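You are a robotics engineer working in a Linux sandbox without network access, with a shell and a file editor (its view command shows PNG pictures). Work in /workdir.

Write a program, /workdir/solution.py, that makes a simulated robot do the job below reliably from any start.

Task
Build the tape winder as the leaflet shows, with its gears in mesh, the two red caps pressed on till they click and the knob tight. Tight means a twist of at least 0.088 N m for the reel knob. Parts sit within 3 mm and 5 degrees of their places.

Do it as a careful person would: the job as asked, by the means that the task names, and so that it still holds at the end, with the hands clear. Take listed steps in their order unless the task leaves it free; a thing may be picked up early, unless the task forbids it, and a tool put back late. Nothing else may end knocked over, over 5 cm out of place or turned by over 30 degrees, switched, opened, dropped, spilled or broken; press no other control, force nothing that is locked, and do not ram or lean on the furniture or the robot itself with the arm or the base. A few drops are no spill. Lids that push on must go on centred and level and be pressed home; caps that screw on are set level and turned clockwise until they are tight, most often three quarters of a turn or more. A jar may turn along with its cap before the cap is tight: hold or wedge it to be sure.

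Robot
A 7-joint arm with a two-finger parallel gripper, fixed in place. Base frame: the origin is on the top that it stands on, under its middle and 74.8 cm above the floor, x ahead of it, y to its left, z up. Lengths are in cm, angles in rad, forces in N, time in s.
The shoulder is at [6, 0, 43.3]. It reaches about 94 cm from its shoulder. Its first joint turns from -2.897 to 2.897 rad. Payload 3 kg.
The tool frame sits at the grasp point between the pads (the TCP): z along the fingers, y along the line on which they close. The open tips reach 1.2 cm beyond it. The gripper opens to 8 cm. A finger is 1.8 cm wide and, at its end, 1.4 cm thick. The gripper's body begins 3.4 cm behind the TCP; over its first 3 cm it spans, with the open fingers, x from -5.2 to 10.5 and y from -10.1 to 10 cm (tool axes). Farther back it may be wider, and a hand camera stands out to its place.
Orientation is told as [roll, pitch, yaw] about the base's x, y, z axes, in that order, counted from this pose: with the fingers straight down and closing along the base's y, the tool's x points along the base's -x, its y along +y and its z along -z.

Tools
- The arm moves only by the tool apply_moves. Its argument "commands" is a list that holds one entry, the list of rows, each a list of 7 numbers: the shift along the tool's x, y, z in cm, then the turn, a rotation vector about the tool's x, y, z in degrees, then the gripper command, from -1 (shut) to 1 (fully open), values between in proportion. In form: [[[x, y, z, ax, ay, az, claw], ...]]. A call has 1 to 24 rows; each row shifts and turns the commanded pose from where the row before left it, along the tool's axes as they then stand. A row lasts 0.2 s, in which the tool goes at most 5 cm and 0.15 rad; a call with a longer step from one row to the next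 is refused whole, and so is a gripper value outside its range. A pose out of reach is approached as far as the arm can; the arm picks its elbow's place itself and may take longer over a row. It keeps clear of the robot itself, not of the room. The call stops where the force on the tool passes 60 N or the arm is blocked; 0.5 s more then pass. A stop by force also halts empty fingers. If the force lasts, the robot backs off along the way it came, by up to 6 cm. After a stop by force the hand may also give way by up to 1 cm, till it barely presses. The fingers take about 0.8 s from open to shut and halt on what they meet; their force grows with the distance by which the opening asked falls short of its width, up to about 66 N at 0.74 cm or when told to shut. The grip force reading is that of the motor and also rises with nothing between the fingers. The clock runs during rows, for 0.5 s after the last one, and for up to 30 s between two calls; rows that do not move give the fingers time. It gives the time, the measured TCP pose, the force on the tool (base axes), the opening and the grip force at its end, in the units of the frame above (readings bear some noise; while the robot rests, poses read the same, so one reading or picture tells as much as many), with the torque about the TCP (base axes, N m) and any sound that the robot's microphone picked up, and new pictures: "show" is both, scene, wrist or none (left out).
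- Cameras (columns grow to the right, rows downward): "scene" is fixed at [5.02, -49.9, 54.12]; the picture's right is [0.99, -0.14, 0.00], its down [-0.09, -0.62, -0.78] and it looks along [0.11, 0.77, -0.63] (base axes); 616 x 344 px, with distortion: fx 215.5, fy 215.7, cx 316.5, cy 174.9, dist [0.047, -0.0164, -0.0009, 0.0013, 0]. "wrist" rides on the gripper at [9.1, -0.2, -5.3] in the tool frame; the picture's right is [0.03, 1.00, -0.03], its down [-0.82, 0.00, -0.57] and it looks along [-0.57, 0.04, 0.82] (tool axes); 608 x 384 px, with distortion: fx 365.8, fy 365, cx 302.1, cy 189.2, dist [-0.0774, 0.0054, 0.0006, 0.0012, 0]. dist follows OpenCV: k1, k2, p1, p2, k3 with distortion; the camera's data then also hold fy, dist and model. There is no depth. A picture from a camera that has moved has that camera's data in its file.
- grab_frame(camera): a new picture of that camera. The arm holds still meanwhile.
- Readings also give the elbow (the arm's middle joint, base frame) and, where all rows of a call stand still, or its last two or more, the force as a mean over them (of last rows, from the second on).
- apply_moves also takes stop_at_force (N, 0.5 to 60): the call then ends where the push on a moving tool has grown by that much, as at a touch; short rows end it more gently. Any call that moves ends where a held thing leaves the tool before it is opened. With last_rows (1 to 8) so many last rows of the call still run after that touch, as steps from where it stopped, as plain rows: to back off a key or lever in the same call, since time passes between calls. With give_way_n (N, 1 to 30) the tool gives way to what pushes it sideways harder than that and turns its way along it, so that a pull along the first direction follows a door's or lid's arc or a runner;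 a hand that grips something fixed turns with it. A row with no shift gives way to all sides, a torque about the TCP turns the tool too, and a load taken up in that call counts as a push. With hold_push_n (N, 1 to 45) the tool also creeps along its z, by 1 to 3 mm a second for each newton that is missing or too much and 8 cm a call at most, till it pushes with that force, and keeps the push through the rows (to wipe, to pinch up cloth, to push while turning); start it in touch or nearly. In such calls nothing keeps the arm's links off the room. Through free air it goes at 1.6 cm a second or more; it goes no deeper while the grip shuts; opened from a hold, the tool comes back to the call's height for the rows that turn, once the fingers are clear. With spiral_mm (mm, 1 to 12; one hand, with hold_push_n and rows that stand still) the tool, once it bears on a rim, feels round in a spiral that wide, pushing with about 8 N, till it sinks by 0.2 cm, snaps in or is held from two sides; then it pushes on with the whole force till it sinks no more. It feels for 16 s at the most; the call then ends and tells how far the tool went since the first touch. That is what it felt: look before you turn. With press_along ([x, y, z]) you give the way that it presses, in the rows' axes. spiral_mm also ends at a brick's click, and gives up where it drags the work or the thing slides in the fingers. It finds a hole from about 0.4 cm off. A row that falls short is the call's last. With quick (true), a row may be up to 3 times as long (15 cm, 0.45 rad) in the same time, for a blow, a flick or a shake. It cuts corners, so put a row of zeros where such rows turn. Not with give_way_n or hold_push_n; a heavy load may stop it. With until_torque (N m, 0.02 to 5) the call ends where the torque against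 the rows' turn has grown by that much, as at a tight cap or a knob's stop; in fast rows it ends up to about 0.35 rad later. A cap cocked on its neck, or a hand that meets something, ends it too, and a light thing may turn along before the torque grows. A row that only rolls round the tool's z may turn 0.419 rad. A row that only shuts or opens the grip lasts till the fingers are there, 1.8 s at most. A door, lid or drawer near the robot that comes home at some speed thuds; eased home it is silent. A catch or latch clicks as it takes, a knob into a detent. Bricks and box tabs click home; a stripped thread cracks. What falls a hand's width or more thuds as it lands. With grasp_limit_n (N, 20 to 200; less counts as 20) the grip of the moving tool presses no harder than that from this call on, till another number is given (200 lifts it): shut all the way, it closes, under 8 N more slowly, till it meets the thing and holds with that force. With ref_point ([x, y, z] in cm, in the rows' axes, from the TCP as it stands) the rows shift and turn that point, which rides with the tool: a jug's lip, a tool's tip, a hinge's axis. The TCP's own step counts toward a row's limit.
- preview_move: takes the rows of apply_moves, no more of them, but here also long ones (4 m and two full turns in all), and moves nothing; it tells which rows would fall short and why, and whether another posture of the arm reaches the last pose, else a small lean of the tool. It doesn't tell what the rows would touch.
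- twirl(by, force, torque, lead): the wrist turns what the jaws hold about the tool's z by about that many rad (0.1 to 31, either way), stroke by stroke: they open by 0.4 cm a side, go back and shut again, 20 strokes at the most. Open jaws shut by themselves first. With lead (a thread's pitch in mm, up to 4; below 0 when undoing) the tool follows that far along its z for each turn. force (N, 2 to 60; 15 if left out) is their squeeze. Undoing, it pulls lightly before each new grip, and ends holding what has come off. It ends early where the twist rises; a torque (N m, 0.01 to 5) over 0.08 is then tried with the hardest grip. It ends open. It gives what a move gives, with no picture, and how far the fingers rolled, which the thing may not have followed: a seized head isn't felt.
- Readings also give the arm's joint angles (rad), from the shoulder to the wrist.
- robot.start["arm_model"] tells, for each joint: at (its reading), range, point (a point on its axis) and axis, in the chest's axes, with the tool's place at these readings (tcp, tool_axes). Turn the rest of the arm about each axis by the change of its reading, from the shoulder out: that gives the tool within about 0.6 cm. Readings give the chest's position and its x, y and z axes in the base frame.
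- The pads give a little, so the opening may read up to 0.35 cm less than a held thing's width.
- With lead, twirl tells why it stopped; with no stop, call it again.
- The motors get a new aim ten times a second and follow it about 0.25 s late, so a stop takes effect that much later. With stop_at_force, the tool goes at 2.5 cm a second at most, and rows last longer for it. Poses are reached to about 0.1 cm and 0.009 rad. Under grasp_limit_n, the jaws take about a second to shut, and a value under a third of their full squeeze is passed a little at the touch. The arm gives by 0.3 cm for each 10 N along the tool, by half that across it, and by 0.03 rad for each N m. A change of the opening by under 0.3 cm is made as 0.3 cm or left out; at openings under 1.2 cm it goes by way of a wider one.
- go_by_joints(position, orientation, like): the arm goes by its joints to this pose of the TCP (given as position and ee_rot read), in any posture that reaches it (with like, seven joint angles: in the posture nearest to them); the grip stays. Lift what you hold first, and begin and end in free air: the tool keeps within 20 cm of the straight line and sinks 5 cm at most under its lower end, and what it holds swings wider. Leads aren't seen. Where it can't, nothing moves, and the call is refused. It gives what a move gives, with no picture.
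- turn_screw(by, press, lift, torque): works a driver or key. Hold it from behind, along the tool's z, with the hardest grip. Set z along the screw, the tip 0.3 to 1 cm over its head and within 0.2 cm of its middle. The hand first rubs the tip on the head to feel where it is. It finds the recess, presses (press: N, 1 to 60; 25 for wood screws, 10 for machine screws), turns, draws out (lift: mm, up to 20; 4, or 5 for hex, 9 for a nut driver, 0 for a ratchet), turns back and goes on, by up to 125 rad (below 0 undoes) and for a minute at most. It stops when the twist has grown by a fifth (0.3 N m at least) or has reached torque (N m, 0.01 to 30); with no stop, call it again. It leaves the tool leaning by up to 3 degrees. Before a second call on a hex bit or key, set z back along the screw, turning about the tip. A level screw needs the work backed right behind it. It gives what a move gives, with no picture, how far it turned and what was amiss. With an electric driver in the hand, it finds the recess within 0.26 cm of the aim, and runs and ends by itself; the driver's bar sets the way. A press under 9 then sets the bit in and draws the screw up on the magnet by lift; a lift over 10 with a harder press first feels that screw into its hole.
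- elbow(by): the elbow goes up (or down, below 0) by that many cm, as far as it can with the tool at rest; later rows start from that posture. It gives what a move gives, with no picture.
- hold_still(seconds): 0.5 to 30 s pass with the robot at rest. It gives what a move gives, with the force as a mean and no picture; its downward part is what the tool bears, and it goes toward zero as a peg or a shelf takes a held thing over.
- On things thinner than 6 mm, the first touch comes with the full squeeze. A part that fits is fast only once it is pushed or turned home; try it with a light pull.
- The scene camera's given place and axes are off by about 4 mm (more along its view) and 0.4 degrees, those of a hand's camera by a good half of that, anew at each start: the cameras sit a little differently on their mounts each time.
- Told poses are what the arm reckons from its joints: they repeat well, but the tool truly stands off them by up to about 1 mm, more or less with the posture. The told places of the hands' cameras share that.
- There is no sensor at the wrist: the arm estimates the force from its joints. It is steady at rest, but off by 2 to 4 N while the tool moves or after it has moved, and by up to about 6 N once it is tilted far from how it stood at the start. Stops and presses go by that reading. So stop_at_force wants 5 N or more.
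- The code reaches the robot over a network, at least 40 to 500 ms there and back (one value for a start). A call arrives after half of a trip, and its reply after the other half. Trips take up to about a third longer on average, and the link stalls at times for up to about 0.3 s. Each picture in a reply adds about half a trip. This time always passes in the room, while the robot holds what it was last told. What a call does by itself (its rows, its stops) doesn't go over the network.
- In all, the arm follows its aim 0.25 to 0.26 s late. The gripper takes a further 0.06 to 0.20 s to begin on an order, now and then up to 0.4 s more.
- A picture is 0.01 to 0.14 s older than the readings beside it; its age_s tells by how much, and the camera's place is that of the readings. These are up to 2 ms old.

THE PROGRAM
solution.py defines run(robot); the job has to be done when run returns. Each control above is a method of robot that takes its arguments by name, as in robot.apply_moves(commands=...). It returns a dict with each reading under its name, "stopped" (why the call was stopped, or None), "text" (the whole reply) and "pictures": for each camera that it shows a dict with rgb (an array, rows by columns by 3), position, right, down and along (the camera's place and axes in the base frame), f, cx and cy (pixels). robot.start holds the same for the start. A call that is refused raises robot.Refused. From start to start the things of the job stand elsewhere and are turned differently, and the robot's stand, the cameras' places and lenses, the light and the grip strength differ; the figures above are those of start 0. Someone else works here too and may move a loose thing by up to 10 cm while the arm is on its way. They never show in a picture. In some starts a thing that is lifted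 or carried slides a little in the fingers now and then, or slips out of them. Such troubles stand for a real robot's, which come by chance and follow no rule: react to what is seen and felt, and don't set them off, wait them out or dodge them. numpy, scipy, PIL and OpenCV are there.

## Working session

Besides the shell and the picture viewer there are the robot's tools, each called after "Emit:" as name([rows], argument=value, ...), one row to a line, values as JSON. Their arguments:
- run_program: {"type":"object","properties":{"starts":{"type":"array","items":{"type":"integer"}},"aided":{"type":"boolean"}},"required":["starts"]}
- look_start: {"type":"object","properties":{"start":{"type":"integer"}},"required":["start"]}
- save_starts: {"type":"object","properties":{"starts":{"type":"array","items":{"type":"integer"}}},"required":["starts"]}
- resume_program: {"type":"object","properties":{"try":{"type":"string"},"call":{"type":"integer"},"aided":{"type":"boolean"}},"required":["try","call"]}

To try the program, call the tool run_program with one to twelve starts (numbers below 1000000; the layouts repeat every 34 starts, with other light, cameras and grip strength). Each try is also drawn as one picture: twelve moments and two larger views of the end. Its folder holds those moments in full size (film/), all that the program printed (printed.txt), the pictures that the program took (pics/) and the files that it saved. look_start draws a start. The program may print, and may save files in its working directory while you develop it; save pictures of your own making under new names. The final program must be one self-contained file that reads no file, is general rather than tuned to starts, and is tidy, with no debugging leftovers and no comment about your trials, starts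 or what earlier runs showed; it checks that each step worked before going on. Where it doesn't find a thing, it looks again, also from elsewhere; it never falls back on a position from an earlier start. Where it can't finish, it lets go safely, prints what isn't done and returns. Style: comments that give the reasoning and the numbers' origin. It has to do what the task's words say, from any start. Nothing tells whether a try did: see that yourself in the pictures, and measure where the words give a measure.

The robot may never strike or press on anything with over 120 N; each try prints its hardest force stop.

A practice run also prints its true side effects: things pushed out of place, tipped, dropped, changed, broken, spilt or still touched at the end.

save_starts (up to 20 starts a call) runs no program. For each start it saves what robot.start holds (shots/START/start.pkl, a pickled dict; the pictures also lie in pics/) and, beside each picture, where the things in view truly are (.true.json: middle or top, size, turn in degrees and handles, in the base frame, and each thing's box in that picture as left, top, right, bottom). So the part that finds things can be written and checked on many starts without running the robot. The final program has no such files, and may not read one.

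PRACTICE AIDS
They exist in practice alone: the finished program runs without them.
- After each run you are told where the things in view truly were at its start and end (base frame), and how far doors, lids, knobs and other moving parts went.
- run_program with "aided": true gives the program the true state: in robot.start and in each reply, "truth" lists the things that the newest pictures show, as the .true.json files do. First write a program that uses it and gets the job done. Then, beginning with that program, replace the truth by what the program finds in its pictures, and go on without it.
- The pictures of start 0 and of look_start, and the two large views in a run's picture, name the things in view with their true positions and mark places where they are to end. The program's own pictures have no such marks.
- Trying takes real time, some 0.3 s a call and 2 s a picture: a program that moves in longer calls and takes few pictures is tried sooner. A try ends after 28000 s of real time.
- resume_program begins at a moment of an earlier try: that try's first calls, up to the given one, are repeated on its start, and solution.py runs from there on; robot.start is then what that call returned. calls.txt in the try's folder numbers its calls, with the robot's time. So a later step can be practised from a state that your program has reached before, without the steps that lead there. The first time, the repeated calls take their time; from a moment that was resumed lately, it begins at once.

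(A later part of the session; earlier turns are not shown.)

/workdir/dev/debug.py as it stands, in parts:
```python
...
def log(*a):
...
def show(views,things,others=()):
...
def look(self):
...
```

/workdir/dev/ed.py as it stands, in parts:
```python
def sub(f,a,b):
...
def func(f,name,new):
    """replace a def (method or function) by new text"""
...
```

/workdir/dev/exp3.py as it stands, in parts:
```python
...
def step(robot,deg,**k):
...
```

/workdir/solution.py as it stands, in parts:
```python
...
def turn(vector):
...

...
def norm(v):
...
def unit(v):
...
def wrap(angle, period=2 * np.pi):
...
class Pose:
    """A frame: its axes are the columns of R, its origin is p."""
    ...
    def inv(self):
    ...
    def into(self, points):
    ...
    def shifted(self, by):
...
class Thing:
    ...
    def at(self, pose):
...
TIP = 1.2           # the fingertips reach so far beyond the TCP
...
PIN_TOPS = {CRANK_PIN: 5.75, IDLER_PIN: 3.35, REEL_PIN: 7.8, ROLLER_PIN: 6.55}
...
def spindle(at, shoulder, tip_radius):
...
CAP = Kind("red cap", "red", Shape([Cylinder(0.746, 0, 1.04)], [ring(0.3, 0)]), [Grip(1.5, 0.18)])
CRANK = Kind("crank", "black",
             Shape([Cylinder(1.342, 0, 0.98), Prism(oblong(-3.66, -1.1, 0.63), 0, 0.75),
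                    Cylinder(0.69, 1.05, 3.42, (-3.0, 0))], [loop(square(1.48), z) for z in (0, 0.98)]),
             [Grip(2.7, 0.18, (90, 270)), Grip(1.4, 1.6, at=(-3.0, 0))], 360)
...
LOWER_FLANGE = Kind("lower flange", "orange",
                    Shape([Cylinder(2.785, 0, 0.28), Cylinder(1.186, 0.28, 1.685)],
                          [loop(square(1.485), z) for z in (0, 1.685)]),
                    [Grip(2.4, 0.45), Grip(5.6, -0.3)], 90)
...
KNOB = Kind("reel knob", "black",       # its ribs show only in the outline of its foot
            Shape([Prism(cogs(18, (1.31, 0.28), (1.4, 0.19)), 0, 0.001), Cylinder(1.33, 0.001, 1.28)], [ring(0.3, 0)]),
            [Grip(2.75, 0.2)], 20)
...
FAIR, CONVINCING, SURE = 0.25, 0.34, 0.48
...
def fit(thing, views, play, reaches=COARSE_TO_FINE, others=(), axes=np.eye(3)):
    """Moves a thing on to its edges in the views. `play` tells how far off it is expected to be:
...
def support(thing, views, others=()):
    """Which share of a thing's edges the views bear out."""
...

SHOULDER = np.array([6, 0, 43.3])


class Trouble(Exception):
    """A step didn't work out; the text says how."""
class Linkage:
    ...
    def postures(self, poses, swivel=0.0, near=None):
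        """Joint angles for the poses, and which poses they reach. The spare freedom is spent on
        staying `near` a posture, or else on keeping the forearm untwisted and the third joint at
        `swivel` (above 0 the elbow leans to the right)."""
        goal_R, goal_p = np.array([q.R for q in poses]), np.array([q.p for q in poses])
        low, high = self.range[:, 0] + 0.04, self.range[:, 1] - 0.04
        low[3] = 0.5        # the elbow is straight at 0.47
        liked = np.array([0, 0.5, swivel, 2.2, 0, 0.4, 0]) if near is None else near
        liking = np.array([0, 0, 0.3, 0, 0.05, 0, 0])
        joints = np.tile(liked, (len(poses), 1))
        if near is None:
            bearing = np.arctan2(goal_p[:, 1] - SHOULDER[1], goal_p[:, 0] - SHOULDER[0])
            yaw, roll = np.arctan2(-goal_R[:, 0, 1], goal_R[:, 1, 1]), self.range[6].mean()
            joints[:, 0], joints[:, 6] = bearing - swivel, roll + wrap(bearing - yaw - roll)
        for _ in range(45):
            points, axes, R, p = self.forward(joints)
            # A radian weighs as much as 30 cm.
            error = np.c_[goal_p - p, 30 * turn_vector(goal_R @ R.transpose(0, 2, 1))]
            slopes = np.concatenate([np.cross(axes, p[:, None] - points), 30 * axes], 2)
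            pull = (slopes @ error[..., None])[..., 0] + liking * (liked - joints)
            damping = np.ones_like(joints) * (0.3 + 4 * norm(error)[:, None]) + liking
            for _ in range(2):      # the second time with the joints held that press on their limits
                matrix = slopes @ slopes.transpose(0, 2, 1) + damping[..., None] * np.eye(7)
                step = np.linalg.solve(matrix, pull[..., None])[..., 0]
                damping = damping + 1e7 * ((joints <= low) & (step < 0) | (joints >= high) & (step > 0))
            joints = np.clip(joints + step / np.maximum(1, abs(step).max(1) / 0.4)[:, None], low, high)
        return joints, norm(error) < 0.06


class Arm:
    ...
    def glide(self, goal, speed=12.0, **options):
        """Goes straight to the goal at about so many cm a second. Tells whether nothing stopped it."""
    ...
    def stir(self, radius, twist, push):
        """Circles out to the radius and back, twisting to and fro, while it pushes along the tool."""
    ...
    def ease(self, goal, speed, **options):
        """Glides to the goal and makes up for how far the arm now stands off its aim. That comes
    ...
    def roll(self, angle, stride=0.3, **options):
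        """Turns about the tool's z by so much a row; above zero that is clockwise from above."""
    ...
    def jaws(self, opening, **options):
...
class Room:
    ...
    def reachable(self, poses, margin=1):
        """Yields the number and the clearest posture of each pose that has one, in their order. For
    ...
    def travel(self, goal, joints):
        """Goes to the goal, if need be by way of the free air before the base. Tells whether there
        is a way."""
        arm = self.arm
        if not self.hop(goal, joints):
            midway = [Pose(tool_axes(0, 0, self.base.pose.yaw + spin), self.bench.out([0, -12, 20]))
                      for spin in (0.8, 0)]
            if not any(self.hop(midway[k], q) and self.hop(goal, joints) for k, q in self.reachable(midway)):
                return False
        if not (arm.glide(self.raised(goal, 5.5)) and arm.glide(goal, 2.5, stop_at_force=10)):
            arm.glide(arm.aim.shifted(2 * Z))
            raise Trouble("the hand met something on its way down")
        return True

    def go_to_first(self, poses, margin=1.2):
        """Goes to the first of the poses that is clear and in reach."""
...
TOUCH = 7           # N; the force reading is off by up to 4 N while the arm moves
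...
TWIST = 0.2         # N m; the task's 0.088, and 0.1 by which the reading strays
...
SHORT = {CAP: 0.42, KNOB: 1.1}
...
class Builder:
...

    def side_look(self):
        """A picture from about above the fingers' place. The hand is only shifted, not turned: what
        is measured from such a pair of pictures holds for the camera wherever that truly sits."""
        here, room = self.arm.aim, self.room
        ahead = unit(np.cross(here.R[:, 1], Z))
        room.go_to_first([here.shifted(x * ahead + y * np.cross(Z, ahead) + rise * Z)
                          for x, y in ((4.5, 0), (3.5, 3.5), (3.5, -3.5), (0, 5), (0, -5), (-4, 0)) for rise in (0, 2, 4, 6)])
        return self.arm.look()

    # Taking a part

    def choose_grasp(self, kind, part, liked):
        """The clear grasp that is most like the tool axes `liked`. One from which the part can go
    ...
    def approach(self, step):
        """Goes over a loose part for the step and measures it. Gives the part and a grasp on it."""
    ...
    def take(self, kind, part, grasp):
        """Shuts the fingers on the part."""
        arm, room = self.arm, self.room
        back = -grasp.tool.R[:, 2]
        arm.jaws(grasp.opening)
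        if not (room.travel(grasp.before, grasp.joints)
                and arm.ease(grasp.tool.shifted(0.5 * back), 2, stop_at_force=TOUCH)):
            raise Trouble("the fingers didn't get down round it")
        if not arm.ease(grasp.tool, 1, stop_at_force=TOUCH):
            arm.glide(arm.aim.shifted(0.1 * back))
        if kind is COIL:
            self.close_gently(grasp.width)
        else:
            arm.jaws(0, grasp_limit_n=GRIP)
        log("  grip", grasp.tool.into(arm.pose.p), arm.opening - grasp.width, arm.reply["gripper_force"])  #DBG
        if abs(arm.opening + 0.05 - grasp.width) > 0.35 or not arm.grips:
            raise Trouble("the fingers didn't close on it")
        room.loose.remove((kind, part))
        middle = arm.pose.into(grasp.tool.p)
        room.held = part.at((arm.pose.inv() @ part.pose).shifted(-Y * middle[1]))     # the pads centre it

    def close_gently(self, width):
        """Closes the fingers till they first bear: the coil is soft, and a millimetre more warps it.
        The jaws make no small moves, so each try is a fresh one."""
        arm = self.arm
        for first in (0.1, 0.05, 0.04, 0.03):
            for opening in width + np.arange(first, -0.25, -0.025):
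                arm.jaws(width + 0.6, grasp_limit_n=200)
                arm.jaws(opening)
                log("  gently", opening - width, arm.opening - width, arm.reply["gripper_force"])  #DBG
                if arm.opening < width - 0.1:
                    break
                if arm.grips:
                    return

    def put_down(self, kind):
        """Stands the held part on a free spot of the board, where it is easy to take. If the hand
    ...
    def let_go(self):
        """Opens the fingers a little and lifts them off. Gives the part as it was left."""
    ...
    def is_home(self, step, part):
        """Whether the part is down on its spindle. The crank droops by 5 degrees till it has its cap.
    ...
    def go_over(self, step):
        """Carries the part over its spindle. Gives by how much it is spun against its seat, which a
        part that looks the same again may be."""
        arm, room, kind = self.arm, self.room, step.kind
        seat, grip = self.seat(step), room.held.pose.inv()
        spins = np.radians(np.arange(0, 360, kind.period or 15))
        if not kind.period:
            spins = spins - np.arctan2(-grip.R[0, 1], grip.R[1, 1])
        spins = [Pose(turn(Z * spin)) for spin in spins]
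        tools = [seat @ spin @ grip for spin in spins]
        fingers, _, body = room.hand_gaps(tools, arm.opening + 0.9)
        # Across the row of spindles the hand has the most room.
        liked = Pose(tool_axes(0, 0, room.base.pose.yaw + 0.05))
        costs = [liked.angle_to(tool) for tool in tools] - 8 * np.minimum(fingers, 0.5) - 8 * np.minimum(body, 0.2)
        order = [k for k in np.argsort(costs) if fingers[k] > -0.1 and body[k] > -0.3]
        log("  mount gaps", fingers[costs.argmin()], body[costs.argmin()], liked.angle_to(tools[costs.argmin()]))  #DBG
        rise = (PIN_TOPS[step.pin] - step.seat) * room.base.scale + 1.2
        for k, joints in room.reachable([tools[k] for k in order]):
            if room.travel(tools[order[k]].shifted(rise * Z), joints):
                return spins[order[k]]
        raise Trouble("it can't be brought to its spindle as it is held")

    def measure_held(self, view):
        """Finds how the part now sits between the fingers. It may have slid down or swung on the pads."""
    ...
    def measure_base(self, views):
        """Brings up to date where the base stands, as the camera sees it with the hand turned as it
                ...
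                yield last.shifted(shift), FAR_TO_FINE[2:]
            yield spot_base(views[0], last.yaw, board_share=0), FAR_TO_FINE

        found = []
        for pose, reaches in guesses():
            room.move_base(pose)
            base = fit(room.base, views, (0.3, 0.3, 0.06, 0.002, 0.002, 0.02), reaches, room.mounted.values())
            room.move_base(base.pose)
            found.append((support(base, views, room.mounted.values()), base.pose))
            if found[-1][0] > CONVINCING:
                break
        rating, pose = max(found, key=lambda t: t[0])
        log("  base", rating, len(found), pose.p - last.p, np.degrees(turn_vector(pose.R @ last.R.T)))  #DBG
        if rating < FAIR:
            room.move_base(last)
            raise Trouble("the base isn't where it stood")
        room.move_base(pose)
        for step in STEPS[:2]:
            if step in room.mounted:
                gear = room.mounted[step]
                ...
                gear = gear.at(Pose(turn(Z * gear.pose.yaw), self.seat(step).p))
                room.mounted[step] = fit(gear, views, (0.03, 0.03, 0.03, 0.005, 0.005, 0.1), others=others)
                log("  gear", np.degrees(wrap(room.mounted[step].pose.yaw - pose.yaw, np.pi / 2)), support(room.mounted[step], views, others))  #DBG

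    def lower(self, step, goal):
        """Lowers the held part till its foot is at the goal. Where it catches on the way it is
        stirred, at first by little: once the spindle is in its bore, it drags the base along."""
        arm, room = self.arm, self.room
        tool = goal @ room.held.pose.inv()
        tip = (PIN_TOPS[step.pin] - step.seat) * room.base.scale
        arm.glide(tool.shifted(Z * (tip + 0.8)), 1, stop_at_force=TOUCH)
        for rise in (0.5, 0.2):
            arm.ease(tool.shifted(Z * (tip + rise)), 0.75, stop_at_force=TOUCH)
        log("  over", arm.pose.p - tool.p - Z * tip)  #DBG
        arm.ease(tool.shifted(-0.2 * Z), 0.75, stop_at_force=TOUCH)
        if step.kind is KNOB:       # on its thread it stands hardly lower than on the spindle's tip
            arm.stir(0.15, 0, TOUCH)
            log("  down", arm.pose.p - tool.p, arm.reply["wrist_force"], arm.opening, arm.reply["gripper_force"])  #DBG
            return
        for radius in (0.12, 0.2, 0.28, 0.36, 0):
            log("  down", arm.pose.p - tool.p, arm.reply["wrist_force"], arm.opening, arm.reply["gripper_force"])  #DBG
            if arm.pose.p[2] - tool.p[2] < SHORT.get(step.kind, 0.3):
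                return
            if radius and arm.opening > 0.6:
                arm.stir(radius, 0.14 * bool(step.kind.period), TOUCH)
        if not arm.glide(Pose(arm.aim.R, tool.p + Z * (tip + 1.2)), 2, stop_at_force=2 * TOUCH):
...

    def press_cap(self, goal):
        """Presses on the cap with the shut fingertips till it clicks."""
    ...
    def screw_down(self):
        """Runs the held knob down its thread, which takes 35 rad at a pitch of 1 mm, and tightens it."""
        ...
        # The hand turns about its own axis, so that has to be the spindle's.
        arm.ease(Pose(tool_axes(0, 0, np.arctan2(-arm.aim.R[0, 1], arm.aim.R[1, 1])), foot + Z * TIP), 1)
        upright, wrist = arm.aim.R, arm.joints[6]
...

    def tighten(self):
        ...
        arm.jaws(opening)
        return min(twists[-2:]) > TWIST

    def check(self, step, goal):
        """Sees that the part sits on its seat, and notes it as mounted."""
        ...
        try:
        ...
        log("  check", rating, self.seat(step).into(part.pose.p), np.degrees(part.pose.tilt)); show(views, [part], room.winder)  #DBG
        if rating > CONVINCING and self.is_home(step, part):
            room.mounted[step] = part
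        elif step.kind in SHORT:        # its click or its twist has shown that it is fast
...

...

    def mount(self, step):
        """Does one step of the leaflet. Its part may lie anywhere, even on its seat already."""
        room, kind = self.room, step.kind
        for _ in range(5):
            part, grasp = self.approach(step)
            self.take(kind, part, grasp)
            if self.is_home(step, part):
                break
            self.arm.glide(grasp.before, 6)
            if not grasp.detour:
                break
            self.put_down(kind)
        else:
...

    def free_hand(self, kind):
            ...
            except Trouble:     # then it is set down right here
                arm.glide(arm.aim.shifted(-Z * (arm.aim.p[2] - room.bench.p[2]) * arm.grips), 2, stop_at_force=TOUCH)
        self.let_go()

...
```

```bash
cd /workdir/dev && cat > e1.py <<'E'
from ed import *
sub('e','''        liked = np.array([0, 0.5, swivel, 2.2, 0, 0.4, 0]) if near is None else near
''','''        liked = np.array([0, 0.5, swivel, 2.2, 0, 0.4, 0]) if near is None else near
        low, high = np.minimum(low, liked), np.maximum(high, liked)     # the robot itself goes right to its limits
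''')
sub('f','arm.glide(goal, 2.5, stop_at_force=10)','arm.glide(goal, CREEP, stop_at_force=10)')
sub('e','''SHOULDER = np.array([6, 0, 43.3])
''','''SHOULDER = np.array([6, 0, 43.3])
CREEP = 1.5         # cm a second where the hand may meet something: a hard knock is some 45 N for each
''')
func('h','side_look','''
    def side_look(self):
        """A picture from about above the fingers' place, but not from deeper in the cramped room
        by the robot's stand. The hand is only shifted, not turned: what is measured from such a
        pair of pictures holds for the camera wherever that truly sits."""
        here = self.arm.aim
        ahead = unit(np.cross(here.R[:, 1], Z))
        poses = [here.shifted(x * ahead + y * np.cross(Z, ahead) + rise * Z)
                 for x, y in ((4.5, 0), (3.5, 3.5), (3.5, -3.5), (0, 5), (0, -5), (-4, 0)) for rise in (0, 2, 4, 6)]
        self.room.go_to_first(sorted(poses, key=lambda pose: -min(norm((pose.p - SHOULDER)[:2]), 22)))
        return self.arm.look()
''')
sub('h','arm.ease(grasp.tool.shifted(0.5 * back), 2, stop_at_force=TOUCH)','arm.ease(grasp.tool.shifted(0.5 * back), CREEP, stop_at_force=TOUCH)')
sub('h','''> 0.35 or not arm.grips:
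''','''> 0.35:
''')
func('h','close_gently','''
    def close_gently(self, width):
        """Closes the fingers till they first bear: the coil is soft, and a millimetre more warps it.
        The jaws make no small moves, so each try is a fresh one."""
        arm = self.arm
        for opening in width + np.arange(0.06, -0.25, -0.03):
            arm.jaws(width + 0.6, grasp_limit_n=200)
            arm.jaws(opening)
            log("  gently", opening - width, arm.opening - width, arm.reply["gripper_force"])  #DBG
            if arm.grips or arm.opening < width - 0.07:
                return
''')
func('h','is_home','''
    def tip_height(self, step):
        """How far the tip of the step's spindle stands over its seat."""
        return (PIN_TOPS[step.pin] - step.seat) * self.room.base.scale

    def is_threaded(self, step, part):
        """Whether the part is upright with the spindle in its bore; the knob's thread catches at the
        very tip. Such a part is never lifted: it may bind, and take a gear or the base along."""
        x, y, z = self.seat(step).into(part.pose.p)
        return (np.hypot(x, y) < 0.5 and part.pose.tilt < 0.26
                and z < self.tip_height(step) + (0.4 if step.kind is KNOB else -0.2))
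''')
sub('h','''        rise = (PIN_TOPS[step.pin] - step.seat) * room.base.scale + 1.2
        for k, joints in room.reachable([tools[k] for k in order]):
            if room.travel(tools[order[k]].shifted(rise * Z), joints):''','''        for k, joints in room.reachable([tools[k] for k in order]):
            if room.travel(tools[order[k]].shifted(Z * (self.tip_height(step) + 1.2)), joints):''')
sub('h','''            found.append((support(base, views, room.mounted.values()), base.pose))
            if found[-1][0] > CONVINCING:
                break
''','''            rating = support(base, views, room.mounted.values())
            found.append((rating * (rating > CONVINCING or norm(base.pose.p - last.p) < 0.5), base.pose))
            if rating > CONVINCING:
                break
''')
sub('h','''                room.mounted[step] = fit(gear, views, (0.03, 0.03, 0.03, 0.005, 0.005, 0.1), others=others)
''','''                gear = fit(gear, views, (0.03, 0.03, 0.03, 0.005, 0.005, 0.1), others=others)
                if support(gear, views, others) > FAIR:
                    room.mounted[step] = gear
''')
func('h','lower','''
    def lower(self, step, goal):
        """Lowers the held part till its foot is at the goal. Where it catches on the way it is
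        stirred, at first by little: once the spindle is in its bore, it drags the base along.
        A part that binds half way down drops home when the fingers let it go."""
        arm, room = self.arm, self.room
        tool = goal @ room.held.pose.inv()
        arm.ease(tool.shifted(-0.2 * Z), 0.75, stop_at_force=TOUCH)
        if step.kind is KNOB:       # on its thread it stands hardly lower than on the spindle's tip
            arm.stir(0.15, 0, TOUCH)
        for radius in (0.12, 0.2, 0.28, 0.36):
            log("  down", arm.pose.p - tool.p, arm.reply["wrist_force"], arm.opening, arm.reply["gripper_force"])  #DBG
            if arm.pose.p[2] - tool.p[2] < SHORT.get(step.kind, 0.3) or arm.opening < 0.6:
                break
            arm.stir(radius, 0.14 * bool(step.kind.period), TOUCH)
        if not self.is_threaded(step, room.held.at(arm.pose @ room.held.pose)):
            arm.glide(arm.aim.shifted(1.4 * Z), CREEP)
            raise Trouble("it doesn't go on its spindle")
        if step.kind in (CRANK, LOWER_FLANGE):      # with its gear it is turned straight, as in the leaflet
            arm.roll(wrap(goal.yaw - room.base.pose.yaw, np.pi / 2), 0.03)
''')
sub('h','''        if rating > CONVINCING and self.is_home(step, part):
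''','''        # The crank droops by 5 degrees till it has its cap.
        if rating > CONVINCING and abs(self.seat(step).into(part.pose.p)).max() < 0.3 and part.pose.tilt < 0.13:
''')
func('h','put_on','''
    def line_up(self, step):
        """Brings the held part close over the tip of its spindle. Gives the pose in which it is to sit."""
        arm, room = self.arm, self.room
        spin = self.go_over(step)
        above, posture = arm.aim, arm.joints
        views = [self.side_look()]
        if not room.travel(above, posture):
            raise Trouble("there is no free way to its spindle")
        views.append(arm.look())
        self.measure_held(views[1])
        for view in views:
            view.held = room.held.at(view.tool @ room.held.pose)
        self.measure_base(views)
        show(views[:1], [room.base], room.winder); show(views[1:], [room.base, views[1].held], room.winder)  #DBG
        goal = self.seat(step) @ spin
        tool = (goal @ room.held.pose.inv()).shifted(Z * self.tip_height(step))
        arm.glide(tool.shifted(0.8 * Z), 1, stop_at_force=TOUCH)
        for rise in (0.5, 0.2):
            arm.ease(tool.shifted(rise * Z), 0.75, stop_at_force=TOUCH)
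        log("  over", arm.pose.p - tool.p)  #DBG
        return goal

    def fetch(self, step):
        """Gets the step's part into the fingers and in line with its spindle, wherever and however it
        lies. Gives the pose in which it is to sit."""
        kind = step.kind
        for _ in range(5):
            part, grasp = self.approach(step)
            self.take(kind, part, grasp)
            if self.is_threaded(step, part):
                seat = self.seat(step)
                amiss = wrap(part.pose.yaw - seat.yaw, np.radians(min(kind.period, 90) or 1e-3))
                return Pose(turn(Z * (part.pose.yaw - amiss)), seat.p)
            if not self.arm.glide(grasp.before, 6):
                raise Trouble("it slipped out of the fingers")
            if not grasp.detour:
                return self.line_up(step)
            self.put_down(kind)
        raise Trouble("it can't be stood up")
''')
func('h','mount','''
    def mount(self, step):
        """Does one step of the leaflet."""
        goal = self.fetch(step)
        self.lower(step, goal)
        if step.kind is KNOB:
            self.screw_down()
        self.let_go()
        if step.kind is CAP:
            self.press_cap(goal)
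        self.check(step, goal)
''')
sub('h','''* arm.grips), 2, stop_at_force=TOUCH)''','''* arm.grips), 1, stop_at_force=TOUCH)''')
sub('h','''arm.aim.R[1, 1])), foot + Z * TIP), 1)''','''arm.aim.R[1, 1])), foot + Z * (TIP + 0.25)), 1)''')
sub('h','''        return min(twists[-2:]) > TWIST''','''        return min(twists[-2:]) >= TWIST''')
E
python3 e1.py && cd .. && cat > dev/build.sh <<'E'
#!/bin/bash
cd /workdir
if [ $# = 0 ]; then cat src/[a-z]_*.py | grep -v '#DBG$' > solution.py; else cat src/[a-z]_*.py "$@" > solution.py; fi
python3 -c "import ast;ast.parse(open('solution.py').read())" && wc -l solution.py
E
dev/build.sh dev/debug.py
```

```text
1806 solution.py
```

Emit:
run_program(starts=[8,9,11,14,15,17,20,21,24,25,18,28], aided=true)

```text
start 8: the program ran to its end; ended at 834 s after 450 calls; force stops 0; side effects: none; picture: runs/025_start8/film.png
truly, at the start (base frame, cm): large gear middle [16.6, 37.6, 2.1], turned -126.0 degrees; idler gear middle [29.5, 29.2, 0.8], turned 134.0 degrees; reel gear middle [54.5, 60.4, 2.4], turned -178.0 degrees; crank middle [19.5, 24.8, 2.2], turned 178.0 degrees; lower flange middle [37.1, 70.5, 1.2], turned 33.0 degrees; label tape coil middle [48.8, 52.9, 1.0], turned 76.0 degrees; upper flange middle [40.2, 57.9, 1.0], turned -107.0 degrees; guide roller middle [34.8, 59.9, 1.4], turned -5.0 degrees; spindle cap middle [43.1, 37.9, 0.9], turned 146.0 degrees; spindle cap middle [33.8, 44.1, 0.9], turned -43.0 degrees; reel knob middle [34.6, 35.2, 1.0], turned -118.0 degrees; winder base middle [28.3, 48.7, 4.3], turned 54.0 degrees; work board middle [32.1, 45.9, -0.1], turned 54.0 degrees; leaflet middle [1.1, 58.9, 13.5], turned 37.0 degrees
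truly, at the end (base frame, cm): large gear middle [24.6, 43.5, 3.7], turned -127.0 degrees; idler gear middle [27.1, 46.9, 2.5], turned -51.0 degrees; reel gear middle [29.0, 49.4, 4.0], turned 144.0 degrees; crank middle [23.8, 42.5, 6.3], turned 54.0 degrees; lower flange middle [29.1, 49.5, 5.3], turned -36.0 degrees; label tape coil middle [29.1, 49.5, 5.5], turned 54.0 degrees; upper flange middle [29.0, 49.5, 6.9], turned -129.0 degrees; guide roller middle [34.5, 54.1, 5.4], turned -34.0 degrees; spindle cap middle [27.1, 46.9, 3.7], turned -123.0 degrees; reel knob middle [29.0, 49.5, 8.4], turned 163.0 degrees; winder base middle [28.4, 48.7, 4.3], turned 53.0 degrees; work board middle [32.2, 45.9, -0.1], turned 53.0 degrees; leaflet middle [1.1, 58.9, 13.5], turned 37.0 degrees
The winder is built.

start 9: the program ran to its end; ended at 1416 s after 728 calls; force stops 0; side effects: none; picture: runs/025_start9/film.png
truly, at the start (base frame, cm): large gear middle [22.2, -18.8, 2.0], turned 44.0 degrees; idler gear middle [14.7, -41.2, 0.9], turned 158.0 degrees; reel gear middle [12.9, -35.5, 2.3], turned 152.0 degrees; crank middle [16.0, -19.9, 2.1], turned 13.0 degrees; lower flange middle [55.7, -53.3, 1.2], turned 117.0 degrees; label tape coil middle [51.6, -60.4, 0.2], turned -64.0 degrees; upper flange middle [32.8, -59.9, 1.0], turned 165.0 degrees; guide roller middle [9.9, -32.2, 1.5], turned -78.0 degrees; spindle cap middle [18.0, -48.8, 0.1], turned -30.0 degrees; spindle cap middle [17.6, -38.0, 1.0], turned -40.0 degrees; reel knob middle [28.9, -44.9, 1.1], turned -70.0 degrees; work board middle [27.9, -35.7, 0.0], turned -53.0 degrees; winder base middle [31.8, -32.7, 4.2], turned -53.0 degrees
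truly, at the end (base frame, cm): large gear middle [28.3, -28.0, 3.6], turned -142.0 degrees; idler gear middle [30.6, -31.1, 2.4], turned 19.0 degrees; crank middle [27.6, -27.1, 6.0], turned -52.0 degrees; lower flange middle [32.4, -33.5, 5.1], turned 128.0 degrees; label tape coil middle [32.4, -33.6, 5.2], turned -83.0 degrees; upper flange middle [32.4, -33.5, 6.5], turned 156.0 degrees; guide roller middle [35.0, -39.6, 5.1], turned -107.0 degrees; spindle cap middle [30.6, -31.1, 3.6], turned -30.0 degrees; reel knob middle [32.4, -33.5, 7.9], turned 40.0 degrees; winder base middle [31.9, -32.8, 4.2], turned -53.0 degrees; work board middle [27.9, -35.7, 0.0], turned -53.0 degrees; leaflet middle [52.4, -13.7, 12.5], turned -70.0 degrees
guide roller: the fingers didn't close on it
crank: it slipped out of the fingers
red cap: the fingers didn't get down round it
red cap: the fingers didn't get down round it
red cap: the fingers didn't get down round it
red cap: the fingers didn't get down round it
red cap: the fingers didn't get down round it
The winder is built.

start 11: the program ran to its end; ended at 1063 s after 506 calls; force stops 0; side effects: none; picture: runs/025_start11/film.png
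truly, at the start (base frame, cm): large gear middle [33.6, 8.6, 1.8], turned 141.0 degrees; idler gear middle [21.7, 14.3, 0.5], turned 87.0 degrees; reel gear middle [78.8, 6.1, 2.1], turned -72.0 degrees; crank middle [53.8, 0.7, 1.9], turned 150.0 degrees; lower flange middle [78.7, 29.8, 0.9], turned 150.0 degrees; label tape coil middle [80.7, 21.7, 0.7], turned -4.0 degrees; upper flange middle [64.7, 15.5, 0.7], turned 137.0 degrees; guide roller middle [70.0, 5.0, 1.2], turned -101.0 degrees; spindle cap middle [66.3, 4.7, 0.7], turned -177.0 degrees; spindle cap middle [43.6, -1.1, 0.7], turned 58.0 degrees; reel knob middle [54.0, 5.9, 0.8], turned -165.0 degrees; winder base middle [49.0, 16.6, 4.1], turned 10.0 degrees; work board middle [49.8, 12.0, -0.4], turned 10.0 degrees; leaflet middle [41.9, 38.1, 13.1], turned 12.0 degrees
truly, at the end (base frame, cm): large gear middle [42.5, 15.6, 3.5], turned 98.0 degrees; idler gear middle [46.6, 16.3, 2.2], turned -124.0 degrees; reel gear middle [49.7, 16.9, 3.8], turned -79.0 degrees; crank middle [41.2, 15.4, 6.0], turned 8.0 degrees; lower flange middle [49.6, 16.8, 5.1], turned 101.0 degrees; label tape coil middle [49.6, 16.8, 5.2], turned -13.0 degrees; upper flange middle [49.7, 16.9, 6.6], turned 117.0 degrees; guide roller middle [56.8, 16.5, 5.1], turned -105.0 degrees; spindle cap middle [42.4, 15.6, 5.9], turned 177.0 degrees; spindle cap middle [46.6, 16.3, 3.4], turned 48.0 degrees; reel knob middle [49.7, 16.9, 8.1], turned -174.0 degrees; winder base middle [48.7, 16.7, 4.1], turned 10.0 degrees; work board middle [49.8, 12.0, -0.4], turned 10.0 degrees; leaflet middle [41.9, 38.1, 13.1], turned 12.0 degrees
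The winder is built.

start 14: the program ran to its end; ended at 866 s after 458 calls; force stops 0; side effects: none; picture: runs/025_start14/film.png
truly, at the start (base frame, cm): large gear middle [12.0, 32.0, 1.9], turned 78.0 degrees; idler gear middle [48.0, 30.2, 0.7], turned 101.0 degrees; reel gear middle [37.5, 23.6, 2.2], turned -128.0 degrees; crank middle [16.8, 26.2, 2.0], turned 69.0 degrees; lower flange middle [48.8, 47.8, 1.1], turned -128.0 degrees; label tape coil middle [65.0, 40.3, 0.6], turned -126.0 degrees; upper flange middle [54.3, 63.7, 0.9], turned 175.0 degrees; guide roller middle [27.1, 21.9, 1.3], turned 77.0 degrees; spindle cap middle [23.6, 22.7, 0.8], turned -38.0 degrees; spindle cap middle [42.3, 28.9, 0.8], turned -7.0 degrees; reel knob middle [41.6, 34.0, 0.9], turned 65.0 degrees; winder base middle [33.7, 42.6, 4.1], turned 36.0 degrees; work board middle [36.4, 38.7, -0.2], turned 36.0 degrees; leaflet middle [29.7, 67.9, 12.4], turned 31.0 degrees
truly, at the end (base frame, cm): large gear middle [28.7, 38.9, 3.5], turned -143.0 degrees; idler gear middle [31.9, 41.3, 2.3], turned -99.0 degrees; reel gear middle [34.4, 43.1, 3.8], turned -143.0 degrees; crank middle [27.7, 38.2, 6.0], turned 37.0 degrees; lower flange middle [34.4, 43.1, 5.0], turned -143.0 degrees; label tape coil middle [34.4, 43.1, 5.2], turned 153.0 degrees; upper flange middle [34.4, 43.1, 6.5], turned 157.0 degrees; guide roller middle [40.7, 45.7, 5.1], turned -7.0 degrees; spindle cap middle [28.7, 38.9, 5.9], turned -152.0 degrees; spindle cap middle [31.9, 41.3, 3.5], turned -31.0 degrees; reel knob middle [34.4, 43.1, 8.0], turned -144.0 degrees; winder base middle [33.7, 42.5, 4.1], turned 36.0 degrees; work board middle [36.4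, 38.7, -0.2], turned 36.0 degrees; leaflet middle [29.7, 67.9, 12.4], turned 31.0 degrees
large gear: it no longer lies where it was seen
The winder is built.

start 15: the program ran to its end; ended at 939 s after 436 calls; force stops 0; side effects: none; picture: runs/025_start15/film.png
truly, at the start (base frame, cm): large gear middle [29.2, -10.1, 2.1], turned 139.0 degrees; idler gear middle [53.4, -37.0, 0.8], turned -109.0 degrees; reel gear middle [47.4, -46.7, 2.4], turned -55.0 degrees; crank middle [20.9, -13.4, 2.2], turned 105.0 degrees; lower flange middle [47.3, -58.1, 1.2], turned -3.0 degrees; label tape coil middle [57.9, -45.7, 1.0], turned -65.0 degrees; upper flange middle [69.5, -44.8, 1.0], turned 44.0 degrees; guide roller middle [18.3, -25.8, 1.5], turned 149.0 degrees; spindle cap middle [34.2, -44.9, 0.9], turned 161.0 degrees; spindle cap middle [26.4, -31.4, 0.9], turned 80.0 degrees; reel knob middle [31.1, -35.6, 1.0], turned 38.0 degrees; leaflet middle [57.3, -12.3, 12.4], turned -50.0 degrees; winder base middle [42.3, -28.2, 4.4], turned -49.0 degrees; work board middle [38.7, -31.4, -0.1], turned -49.0 degrees
truly, at the end (base frame, cm): large gear middle [38.1, -23.3, 3.8], turned 130.0 degrees; idler gear middle [40.9, -26.5, 2.5], turned 86.0 degrees; crank middle [37.3, -22.3, 6.3], turned -50.0 degrees; lower flange middle [43.0, -29.0, 5.4], turned -51.0 degrees; upper flange middle [43.0, -28.9, 6.9], turned 26.0 degrees; guide roller middle [46.3, -35.3, 5.4], turned 145.0 degrees; spindle cap middle [38.1, -23.3, 6.2], turned 157.0 degrees; spindle cap middle [40.9, -26.5, 3.7], turned 77.0 degrees; reel knob middle [43.0, -28.9, 8.4], turned 116.0 degrees; winder base middle [42.4, -28.2, 4.4], turned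 -49.0 degrees; work board middle [38.7, -31.4, -0.1], turned -49.0 degrees; leaflet middle [57.3, -12.3, 12.4], turned -50.0 degrees
The winder is built.

start 17: the program ran to its end; ended at 885 s after 452 calls; force stops 0; side effects: none; picture: runs/025_start17/film.png
truly, at the start (base frame, cm): large gear middle [35.1, -9.4, 2.0], turned 141.0 degrees; idler gear middle [26.0, -11.0, 0.8], turned 75.0 degrees; reel gear middle [67.3, -48.0, 1.9], turned 109.0 degrees; crank middle [30.3, -34.1, 2.1], turned 168.0 degrees; lower flange middle [53.3, -44.7, 1.1], turned 147.0 degrees; label tape coil middle [59.3, -30.1, 0.9], turned -128.0 degrees; upper flange middle [67.8, -34.6, 0.9], turned -129.0 degrees; guide roller middle [51.8, -49.6, 1.4], turned -121.0 degrees; spindle cap middle [27.9, -23.5, 0.9], turned -167.0 degrees; spindle cap middle [36.4, -25.9, 0.9], turned -32.0 degrees; reel knob middle [36.8, -30.3, 1.0], turned -136.0 degrees; winder base middle [45.9, -21.9, 4.3], turned -39.0 degrees; work board middle [42.9, -25.6, -0.2], turned -39.0 degrees; leaflet middle [65.5, -0.9, 12.2], turned -48.0 degrees
truly, at the end (base frame, cm): large gear middle [41.0, -17.8, 3.6], turned 142.0 degrees; idler gear middle [44.2, -20.4, 2.4], turned -144.0 degrees; crank middle [39.9, -17.1, 6.2], turned -37.0 degrees; lower flange middle [46.6, -22.5, 5.2], turned 143.0 degrees; label tape coil middle [46.6, -22.4, 5.4], turned -104.0 degrees; upper flange middle [46.6, -22.4, 6.8], turned -152.0 degrees; guide roller middle [51.0, -28.0, 5.3], turned -85.0 degrees; spindle cap middle [40.9, -17.8, 6.1], turned -176.0 degrees; spindle cap middle [44.2, -20.5, 3.6], turned -116.0 degrees; reel knob middle [46.6, -22.4,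 8.3], turned 49.0 degrees; winder base middle [45.9, -21.8, 4.3], turned -39.0 degrees; work board middle [42.9, -25.6, -0.2], turned -39.0 degrees; leaflet middle [65.5, -0.9, 12.2], turned -48.0 degrees
The winder is built.

start 20: the program ran to its end; ended at 1239 s after 576 calls; force stops 0; side effects: none; picture: runs/025_start20/film.png
truly, at the start (base frame, cm): large gear middle [33.6, -6.7, 2.3], turned 174.0 degrees; idler gear middle [28.3, -21.6, 1.1], turned -12.0 degrees; reel gear middle [54.0, -32.8, 2.7], turned 21.0 degrees; crank middle [27.1, -1.8, 2.5], turned -76.0 degrees; lower flange middle [60.7, -30.0, 1.4], turned 27.0 degrees; label tape coil middle [74.7, -32.2, 1.0], turned 72.0 degrees; upper flange middle [67.7, -43.1, 0.9], turned -91.0 degrees; guide roller middle [45.7, -39.1, 1.7], turned 20.0 degrees; spindle cap middle [28.5, -32.0, 0.3], turned -64.0 degrees; spindle cap middle [30.9, -26.1, 1.2], turned -165.0 degrees; reel knob middle [37.6, -29.1, 1.3], turned 8.0 degrees; work board middle [42.0, -22.2, 0.1], turned -37.0 degrees; winder base middle [45.0, -18.3, 4.7], turned -37.0 degrees
truly, at the end (base frame, cm): large gear middle [39.7, -14.4, 4.0], turned 141.0 degrees; idler gear middle [43.1, -17.0, 2.8], turned 160.0 degrees; reel gear middle [45.7, -19.0, 4.4], turned 53.0 degrees; crank middle [38.7, -13.6, 6.7], turned -38.0 degrees; lower flange middle [45.7, -19.0, 5.7], turned -37.0 degrees; label tape coil middle [45.7, -19.1, 5.8], turned 8.0 degrees; upper flange middle [45.7, -19.0, 7.3], turned -126.0 degrees; guide roller middle [50.3, -24.6, 5.7], turned 16.0 degrees; spindle cap middle [39.7, -14.4, 6.6], turned -71.0 degrees; spindle cap middle [43.1, -17.0, 4.0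], turned -172.0 degrees; reel knob middle [45.7, -19.0, 8.8], turned -170.0 degrees; winder base middle [44.9, -18.4, 4.7], turned -38.0 degrees; work board middle [42.0, -22.3, 0.1], turned -37.0 degrees; leaflet middle [62.3, 0.0, 12.2], turned -40.0 degrees
crank: it doesn't sit on its seat
red cap: the fingers didn't get down round it
The winder is built.

start 21: the program ran to its end; ended at 1113 s after 568 calls; force stops 0; side effects: pressed on job shelves with the arm or base; picture: runs/025_start21/film.png
truly, at the start (base frame, cm): large gear middle [27.7, -24.2, 2.2], turned 121.0 degrees; idler gear middle [20.6, -15.7, 1.0], turned 59.0 degrees; reel gear middle [48.2, -56.6, 2.5], turned 75.0 degrees; crank middle [14.5, -40.0, 2.3], turned -71.0 degrees; lower flange middle [27.8, -54.7, 1.4], turned 39.0 degrees; label tape coil middle [50.1, -68.5, 0.3], turned -177.0 degrees; upper flange middle [30.7, -66.1, 1.2], turned 18.0 degrees; guide roller middle [19.5, -24.0, 1.6], turned -74.0 degrees; spindle cap middle [17.2, -31.1, 1.1], turned 44.0 degrees; spindle cap middle [23.8, -41.3, 1.1], turned 111.0 degrees; reel knob middle [24.0, -48.8, 1.2], turned -54.0 degrees; winder base middle [33.4, -39.2, 4.4], turned -59.0 degrees; work board middle [29.2, -41.8, 0.1], turned -59.0 degrees; leaflet middle [57.8, -28.5, 12.5], turned -51.0 degrees
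truly, at the end (base frame, cm): large gear middle [26.9, -31.3, 3.8], turned 99.0 degrees; idler gear middle [27.5, -35.3, 2.6], turned 171.0 degrees; crank middle [26.7, -30.0, 6.3], turned -81.0 degrees; lower flange middle [27.9, -38.3, 5.4], turned 9.0 degrees; label tape coil middle [27.9, -38.3, 5.5], turned 179.0 degrees; upper flange middle [28.0, -38.3, 6.9], turned -19.0 degrees; guide roller middle [27.4, -45.1, 5.4], turned -114.0 degrees; spindle cap middle [26.9, -31.3, 6.2], turned 19.0 degrees; spindle cap middle [27.5, -35.3, 3.8], turned 31.0 degrees; reel knob middle [28.0, -38.3, 8.3], turned 32.0 degrees; winder base middle [27.8, -37.4, 4.4], turned -82.0 degrees; work board middle [29.2, -41.8, 0.1], turned -59.0 degrees; leaflet middle [57.8, -28.5, 12.5], turned -51.0 degrees
tape coil: it no longer lies where it was seen
reel knob: the base isn't where it stood
The winder is built.

start 24: the program ran to its end; ended at 793 s after 420 calls; force stops 0; side effects: none; picture: runs/025_start24/film.png
truly, at the start (base frame, cm): large gear middle [20.5, 30.5, 2.6], turned -31.0 degrees; idler gear middle [34.2, 21.3, 1.4], turned 149.0 degrees; reel gear middle [52.3, 51.9, 3.0], turned 2.0 degrees; crank middle [22.5, 22.3, 2.8], turned 4.0 degrees; lower flange middle [55.0, 58.8, 1.7], turned 30.0 degrees; label tape coil middle [65.4, 40.2, 1.5], turned -80.0 degrees; upper flange middle [45.9, 24.7, 1.5], turned 30.0 degrees; guide roller middle [57.1, 33.8, 2.0], turned 169.0 degrees; spindle cap middle [61.2, 45.9, 1.5], turned -13.0 degrees; spindle cap middle [37.6, 27.8, 1.5], turned -166.0 degrees; reel knob middle [44.8, 34.7, 1.6], turned -9.0 degrees; work board middle [42.3, 38.9, 0.4], turned 34.0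 degrees
truly, at the end (base frame, cm): large gear middle [34.2, 39.2, 4.4], turned 124.0 degrees; idler gear middle [37.9, 41.6, 3.1], turned -42.0 degrees; crank middle [33.1, 38.5, 7.0], turned 34.0 degrees; lower flange middle [40.6, 43.4, 6.0], turned 33.0 degrees; upper flange middle [40.6, 43.4, 7.6], turned 19.0 degrees; guide roller middle [47.5, 46.0, 6.1], turned 156.0 degrees; spindle cap middle [34.2, 39.2, 6.9], turned -39.0 degrees; spindle cap middle [37.8, 41.6, 4.3], turned 167.0 degrees; reel knob middle [40.6, 43.4, 9.2], turned -30.0 degrees; winder base middle [39.8, 42.9, 5.0], turned 34.0 degrees; work board middle [42.4, 38.9, 0.4], turned 34.0 degrees; leaflet middle [30.0, 69.6, 13.4], turned 51.0 degrees
The winder is built.

start 25: the program ran to its end; ended at 1189 s after 498 calls; force stops 0; side effects: none; picture: runs/025_start25/film.png
truly, at the start (base frame, cm): large gear middle [32.8, 18.3, 2.4], turned 93.0 degrees; idler gear middle [49.8, -0.3, 0.9], turned -162.0 degrees; reel gear middle [71.7, 30.4, 2.7], turned -169.0 degrees; crank middle [42.1, 1.9, 2.5], turned 72.0 degrees; lower flange middle [66.0, 19.3, 1.6], turned 16.0 degrees; label tape coil middle [81.3, 22.7, 1.2], turned 94.0 degrees; upper flange middle [73.3, 6.2, 1.4], turned 163.0 degrees; guide roller middle [37.9, 6.4, 1.8], turned -73.0 degrees; spindle cap middle [52.5, 6.3, 1.4], turned -80.0 degrees; reel knob middle [55.5, 11.6, 1.5], turned 139.0 degrees; winder base middle [48.8, 20.9, 4.4], turned 11.0 degrees; leaflet middle [57.1, 47.2, 12.4], turned 18.0 degrees; work board middle [49.8, 16.0, 0.4], turned 11.0 degrees; work board middle [41.7, 56.2, 67.1], turned 11.0 degrees
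truly, at the end (base frame, cm): large gear middle [43.2, 20.0, 3.9], turned 12.0 degrees; idler gear middle [46.8, 20.6, 2.8], turned -68.0 degrees; crank middle [42.1, 19.8, 6.2], turned 12.0 degrees; lower flange middle [49.7, 21.2, 5.3], turned 11.0 degrees; upper flange middle [49.7, 21.2, 6.7], turned 144.0 degrees; guide roller middle [56.0, 20.8, 5.4], turned -90.0 degrees; spindle cap middle [46.9, 20.7, 3.9], turned -97.0 degrees; reel knob middle [49.7, 21.2, 8.0], turned -178.0 degrees; winder base middle [48.8, 21.0, 4.4], turned 10.0 degrees; work board middle [49.8, 16.0, 0.4], turned 11.0 degrees; leaflet middle [57.1, 47.2, 12.4], turned 18.0 degrees
large gear: it no longer lies where it was seen
reel gear: it is nowhere to be seen
The winder is built.

start 18: the program ran to its end; ended at 1013 s after 527 calls; force stops 0; side effects: none; picture: runs/025_start18/film.png
truly, at the start (base frame, cm): large gear middle [26.6, -6.0, 2.6], turned -32.0 degrees; idler gear middle [18.4, -26.6, 1.4], turned 83.0 degrees; reel gear middle [42.2, -38.6, 2.9], turned -106.0 degrees; crank middle [18.9, -8.6, 2.7], turned -179.0 degrees; lower flange middle [67.2, -35.3, 1.7], turned 79.0 degrees; label tape coil middle [57.3, -51.6, 1.5], turned -25.0 degrees; upper flange middle [49.3, -42.0, 1.5], turned 136.0 degrees; guide roller middle [48.7, -34.8, 2.0], turned -132.0 degrees; spindle cap middle [23.0, -15.1, 1.5], turned -176.0 degrees; spindle cap middle [33.7, -25.5, 1.5], turned -118.0 degrees; reel knob middle [25.1, -29.7, 1.6], turned 65.0 degrees; work board middle [38.5, -23.8, 0.4], turned -33.0 degrees; winder base middle [41.2, -19.8, 4.8], turned -33.0 degrees
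truly, at the end (base frame, cm): large gear middle [35.9, -16.4, 4.2], turned -32.0 degrees; idler gear middle [39.4, -18.7, 3.0], turned -78.0 degrees; reel gear middle [42.0, -20.4, 4.5], turned -123.0 degrees; crank middle [34.8, -15.7, 6.8], turned -32.0 degrees; lower flange middle [42.0, -20.4, 5.8], turned 57.0 degrees; label tape coil middle [42.0, -20.4, 6.0], turned -25.0 degrees; upper flange middle [42.1, -20.4, 7.4], turned 133.0 degrees; guide roller middle [46.9, -25.5, 5.9], turned -136.0 degrees; spindle cap middle [35.9, -16.4, 6.7], turned 156.0 degrees; spindle cap middle [39.4, -18.7, 4.2], turned 179.0 degrees; reel knob middle [42.0, -20.4, 8.9], turned 20.0 degrees; winder base middle [41.2, -19.9, 4.8], turned -33.0 degrees; work board middle [38.6, -23.9, 0.4], turned -33.0 degrees; leaflet middle [60.5, -5.9, 13.3], turned -31.0 degrees
crank: it slipped out of the fingers
The winder is built.

start 28: the program ran to its end; ended at 1061 s after 539 calls; force stops 0; side effects: none; picture: runs/025_start28/film.png
truly, at the start (base frame, cm): large gear middle [38.3, 10.2, 1.9], turned -85.0 degrees; idler gear middle [38.8, -1.0, 0.8], turned -45.0 degrees; reel gear middle [88.3, 7.6, 1.3], turned 59.0 degrees; crank middle [30.3, 4.7, 2.0], turned 61.0 degrees; lower flange middle [82.9, 18.1, 1.1], turned 15.0 degrees; label tape coil middle [79.7, -9.7, 0.9], turned -86.0 degrees; upper flange middle [68.2, -4.4, 0.9], turned 94.0 degrees; guide roller middle [78.9, 6.1, 1.3], turned 140.0 degrees; spindle cap middle [32.1, 12.9, 0.9], turned 147.0 degrees; spindle cap middle [48.7, -3.0, 0.9], turned -57.0 degrees; reel knob middle [51.1, 1.9, 0.9], turned 152.0 degrees; leaflet middle [51.1, 33.7, 12.5], turned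 0.0 degrees; winder base middle [54.5, 10.9, 4.0], turned -2.0 degrees; work board middle [54.3, 6.0, -0.1], turned -2.0 degrees
truly, at the end (base frame, cm): large gear middle [48.7, 11.1, 3.4], turned 177.0 degrees; idler gear middle [52.5, 10.9, 2.3], turned 103.0 degrees; reel gear middle [55.4, 10.8, 3.7], turned -4.0 degrees; crank middle [47.5, 11.1, 5.8], turned -3.0 degrees; label tape coil middle [55.5, 10.7, 5.0], turned -102.0 degrees; upper flange middle [55.4, 10.8, 6.3], turned 75.0 degrees; guide roller middle [61.7, 8.9, 4.9], turned 119.0 degrees; reel knob middle [55.4, 10.8, 7.7], turned -89.0 degrees; winder base middle [54.6, 10.8, 4.0], turned -3.0 degrees; work board middle [54.3, 6.0, -0.1], turned -2.0 degrees; leaflet middle [51.1, 33.7, 12.5], turned 0.0 degrees
large gear: it slipped out of the fingers
crank: it has shifted too far between the fingers
The winder is built.
```

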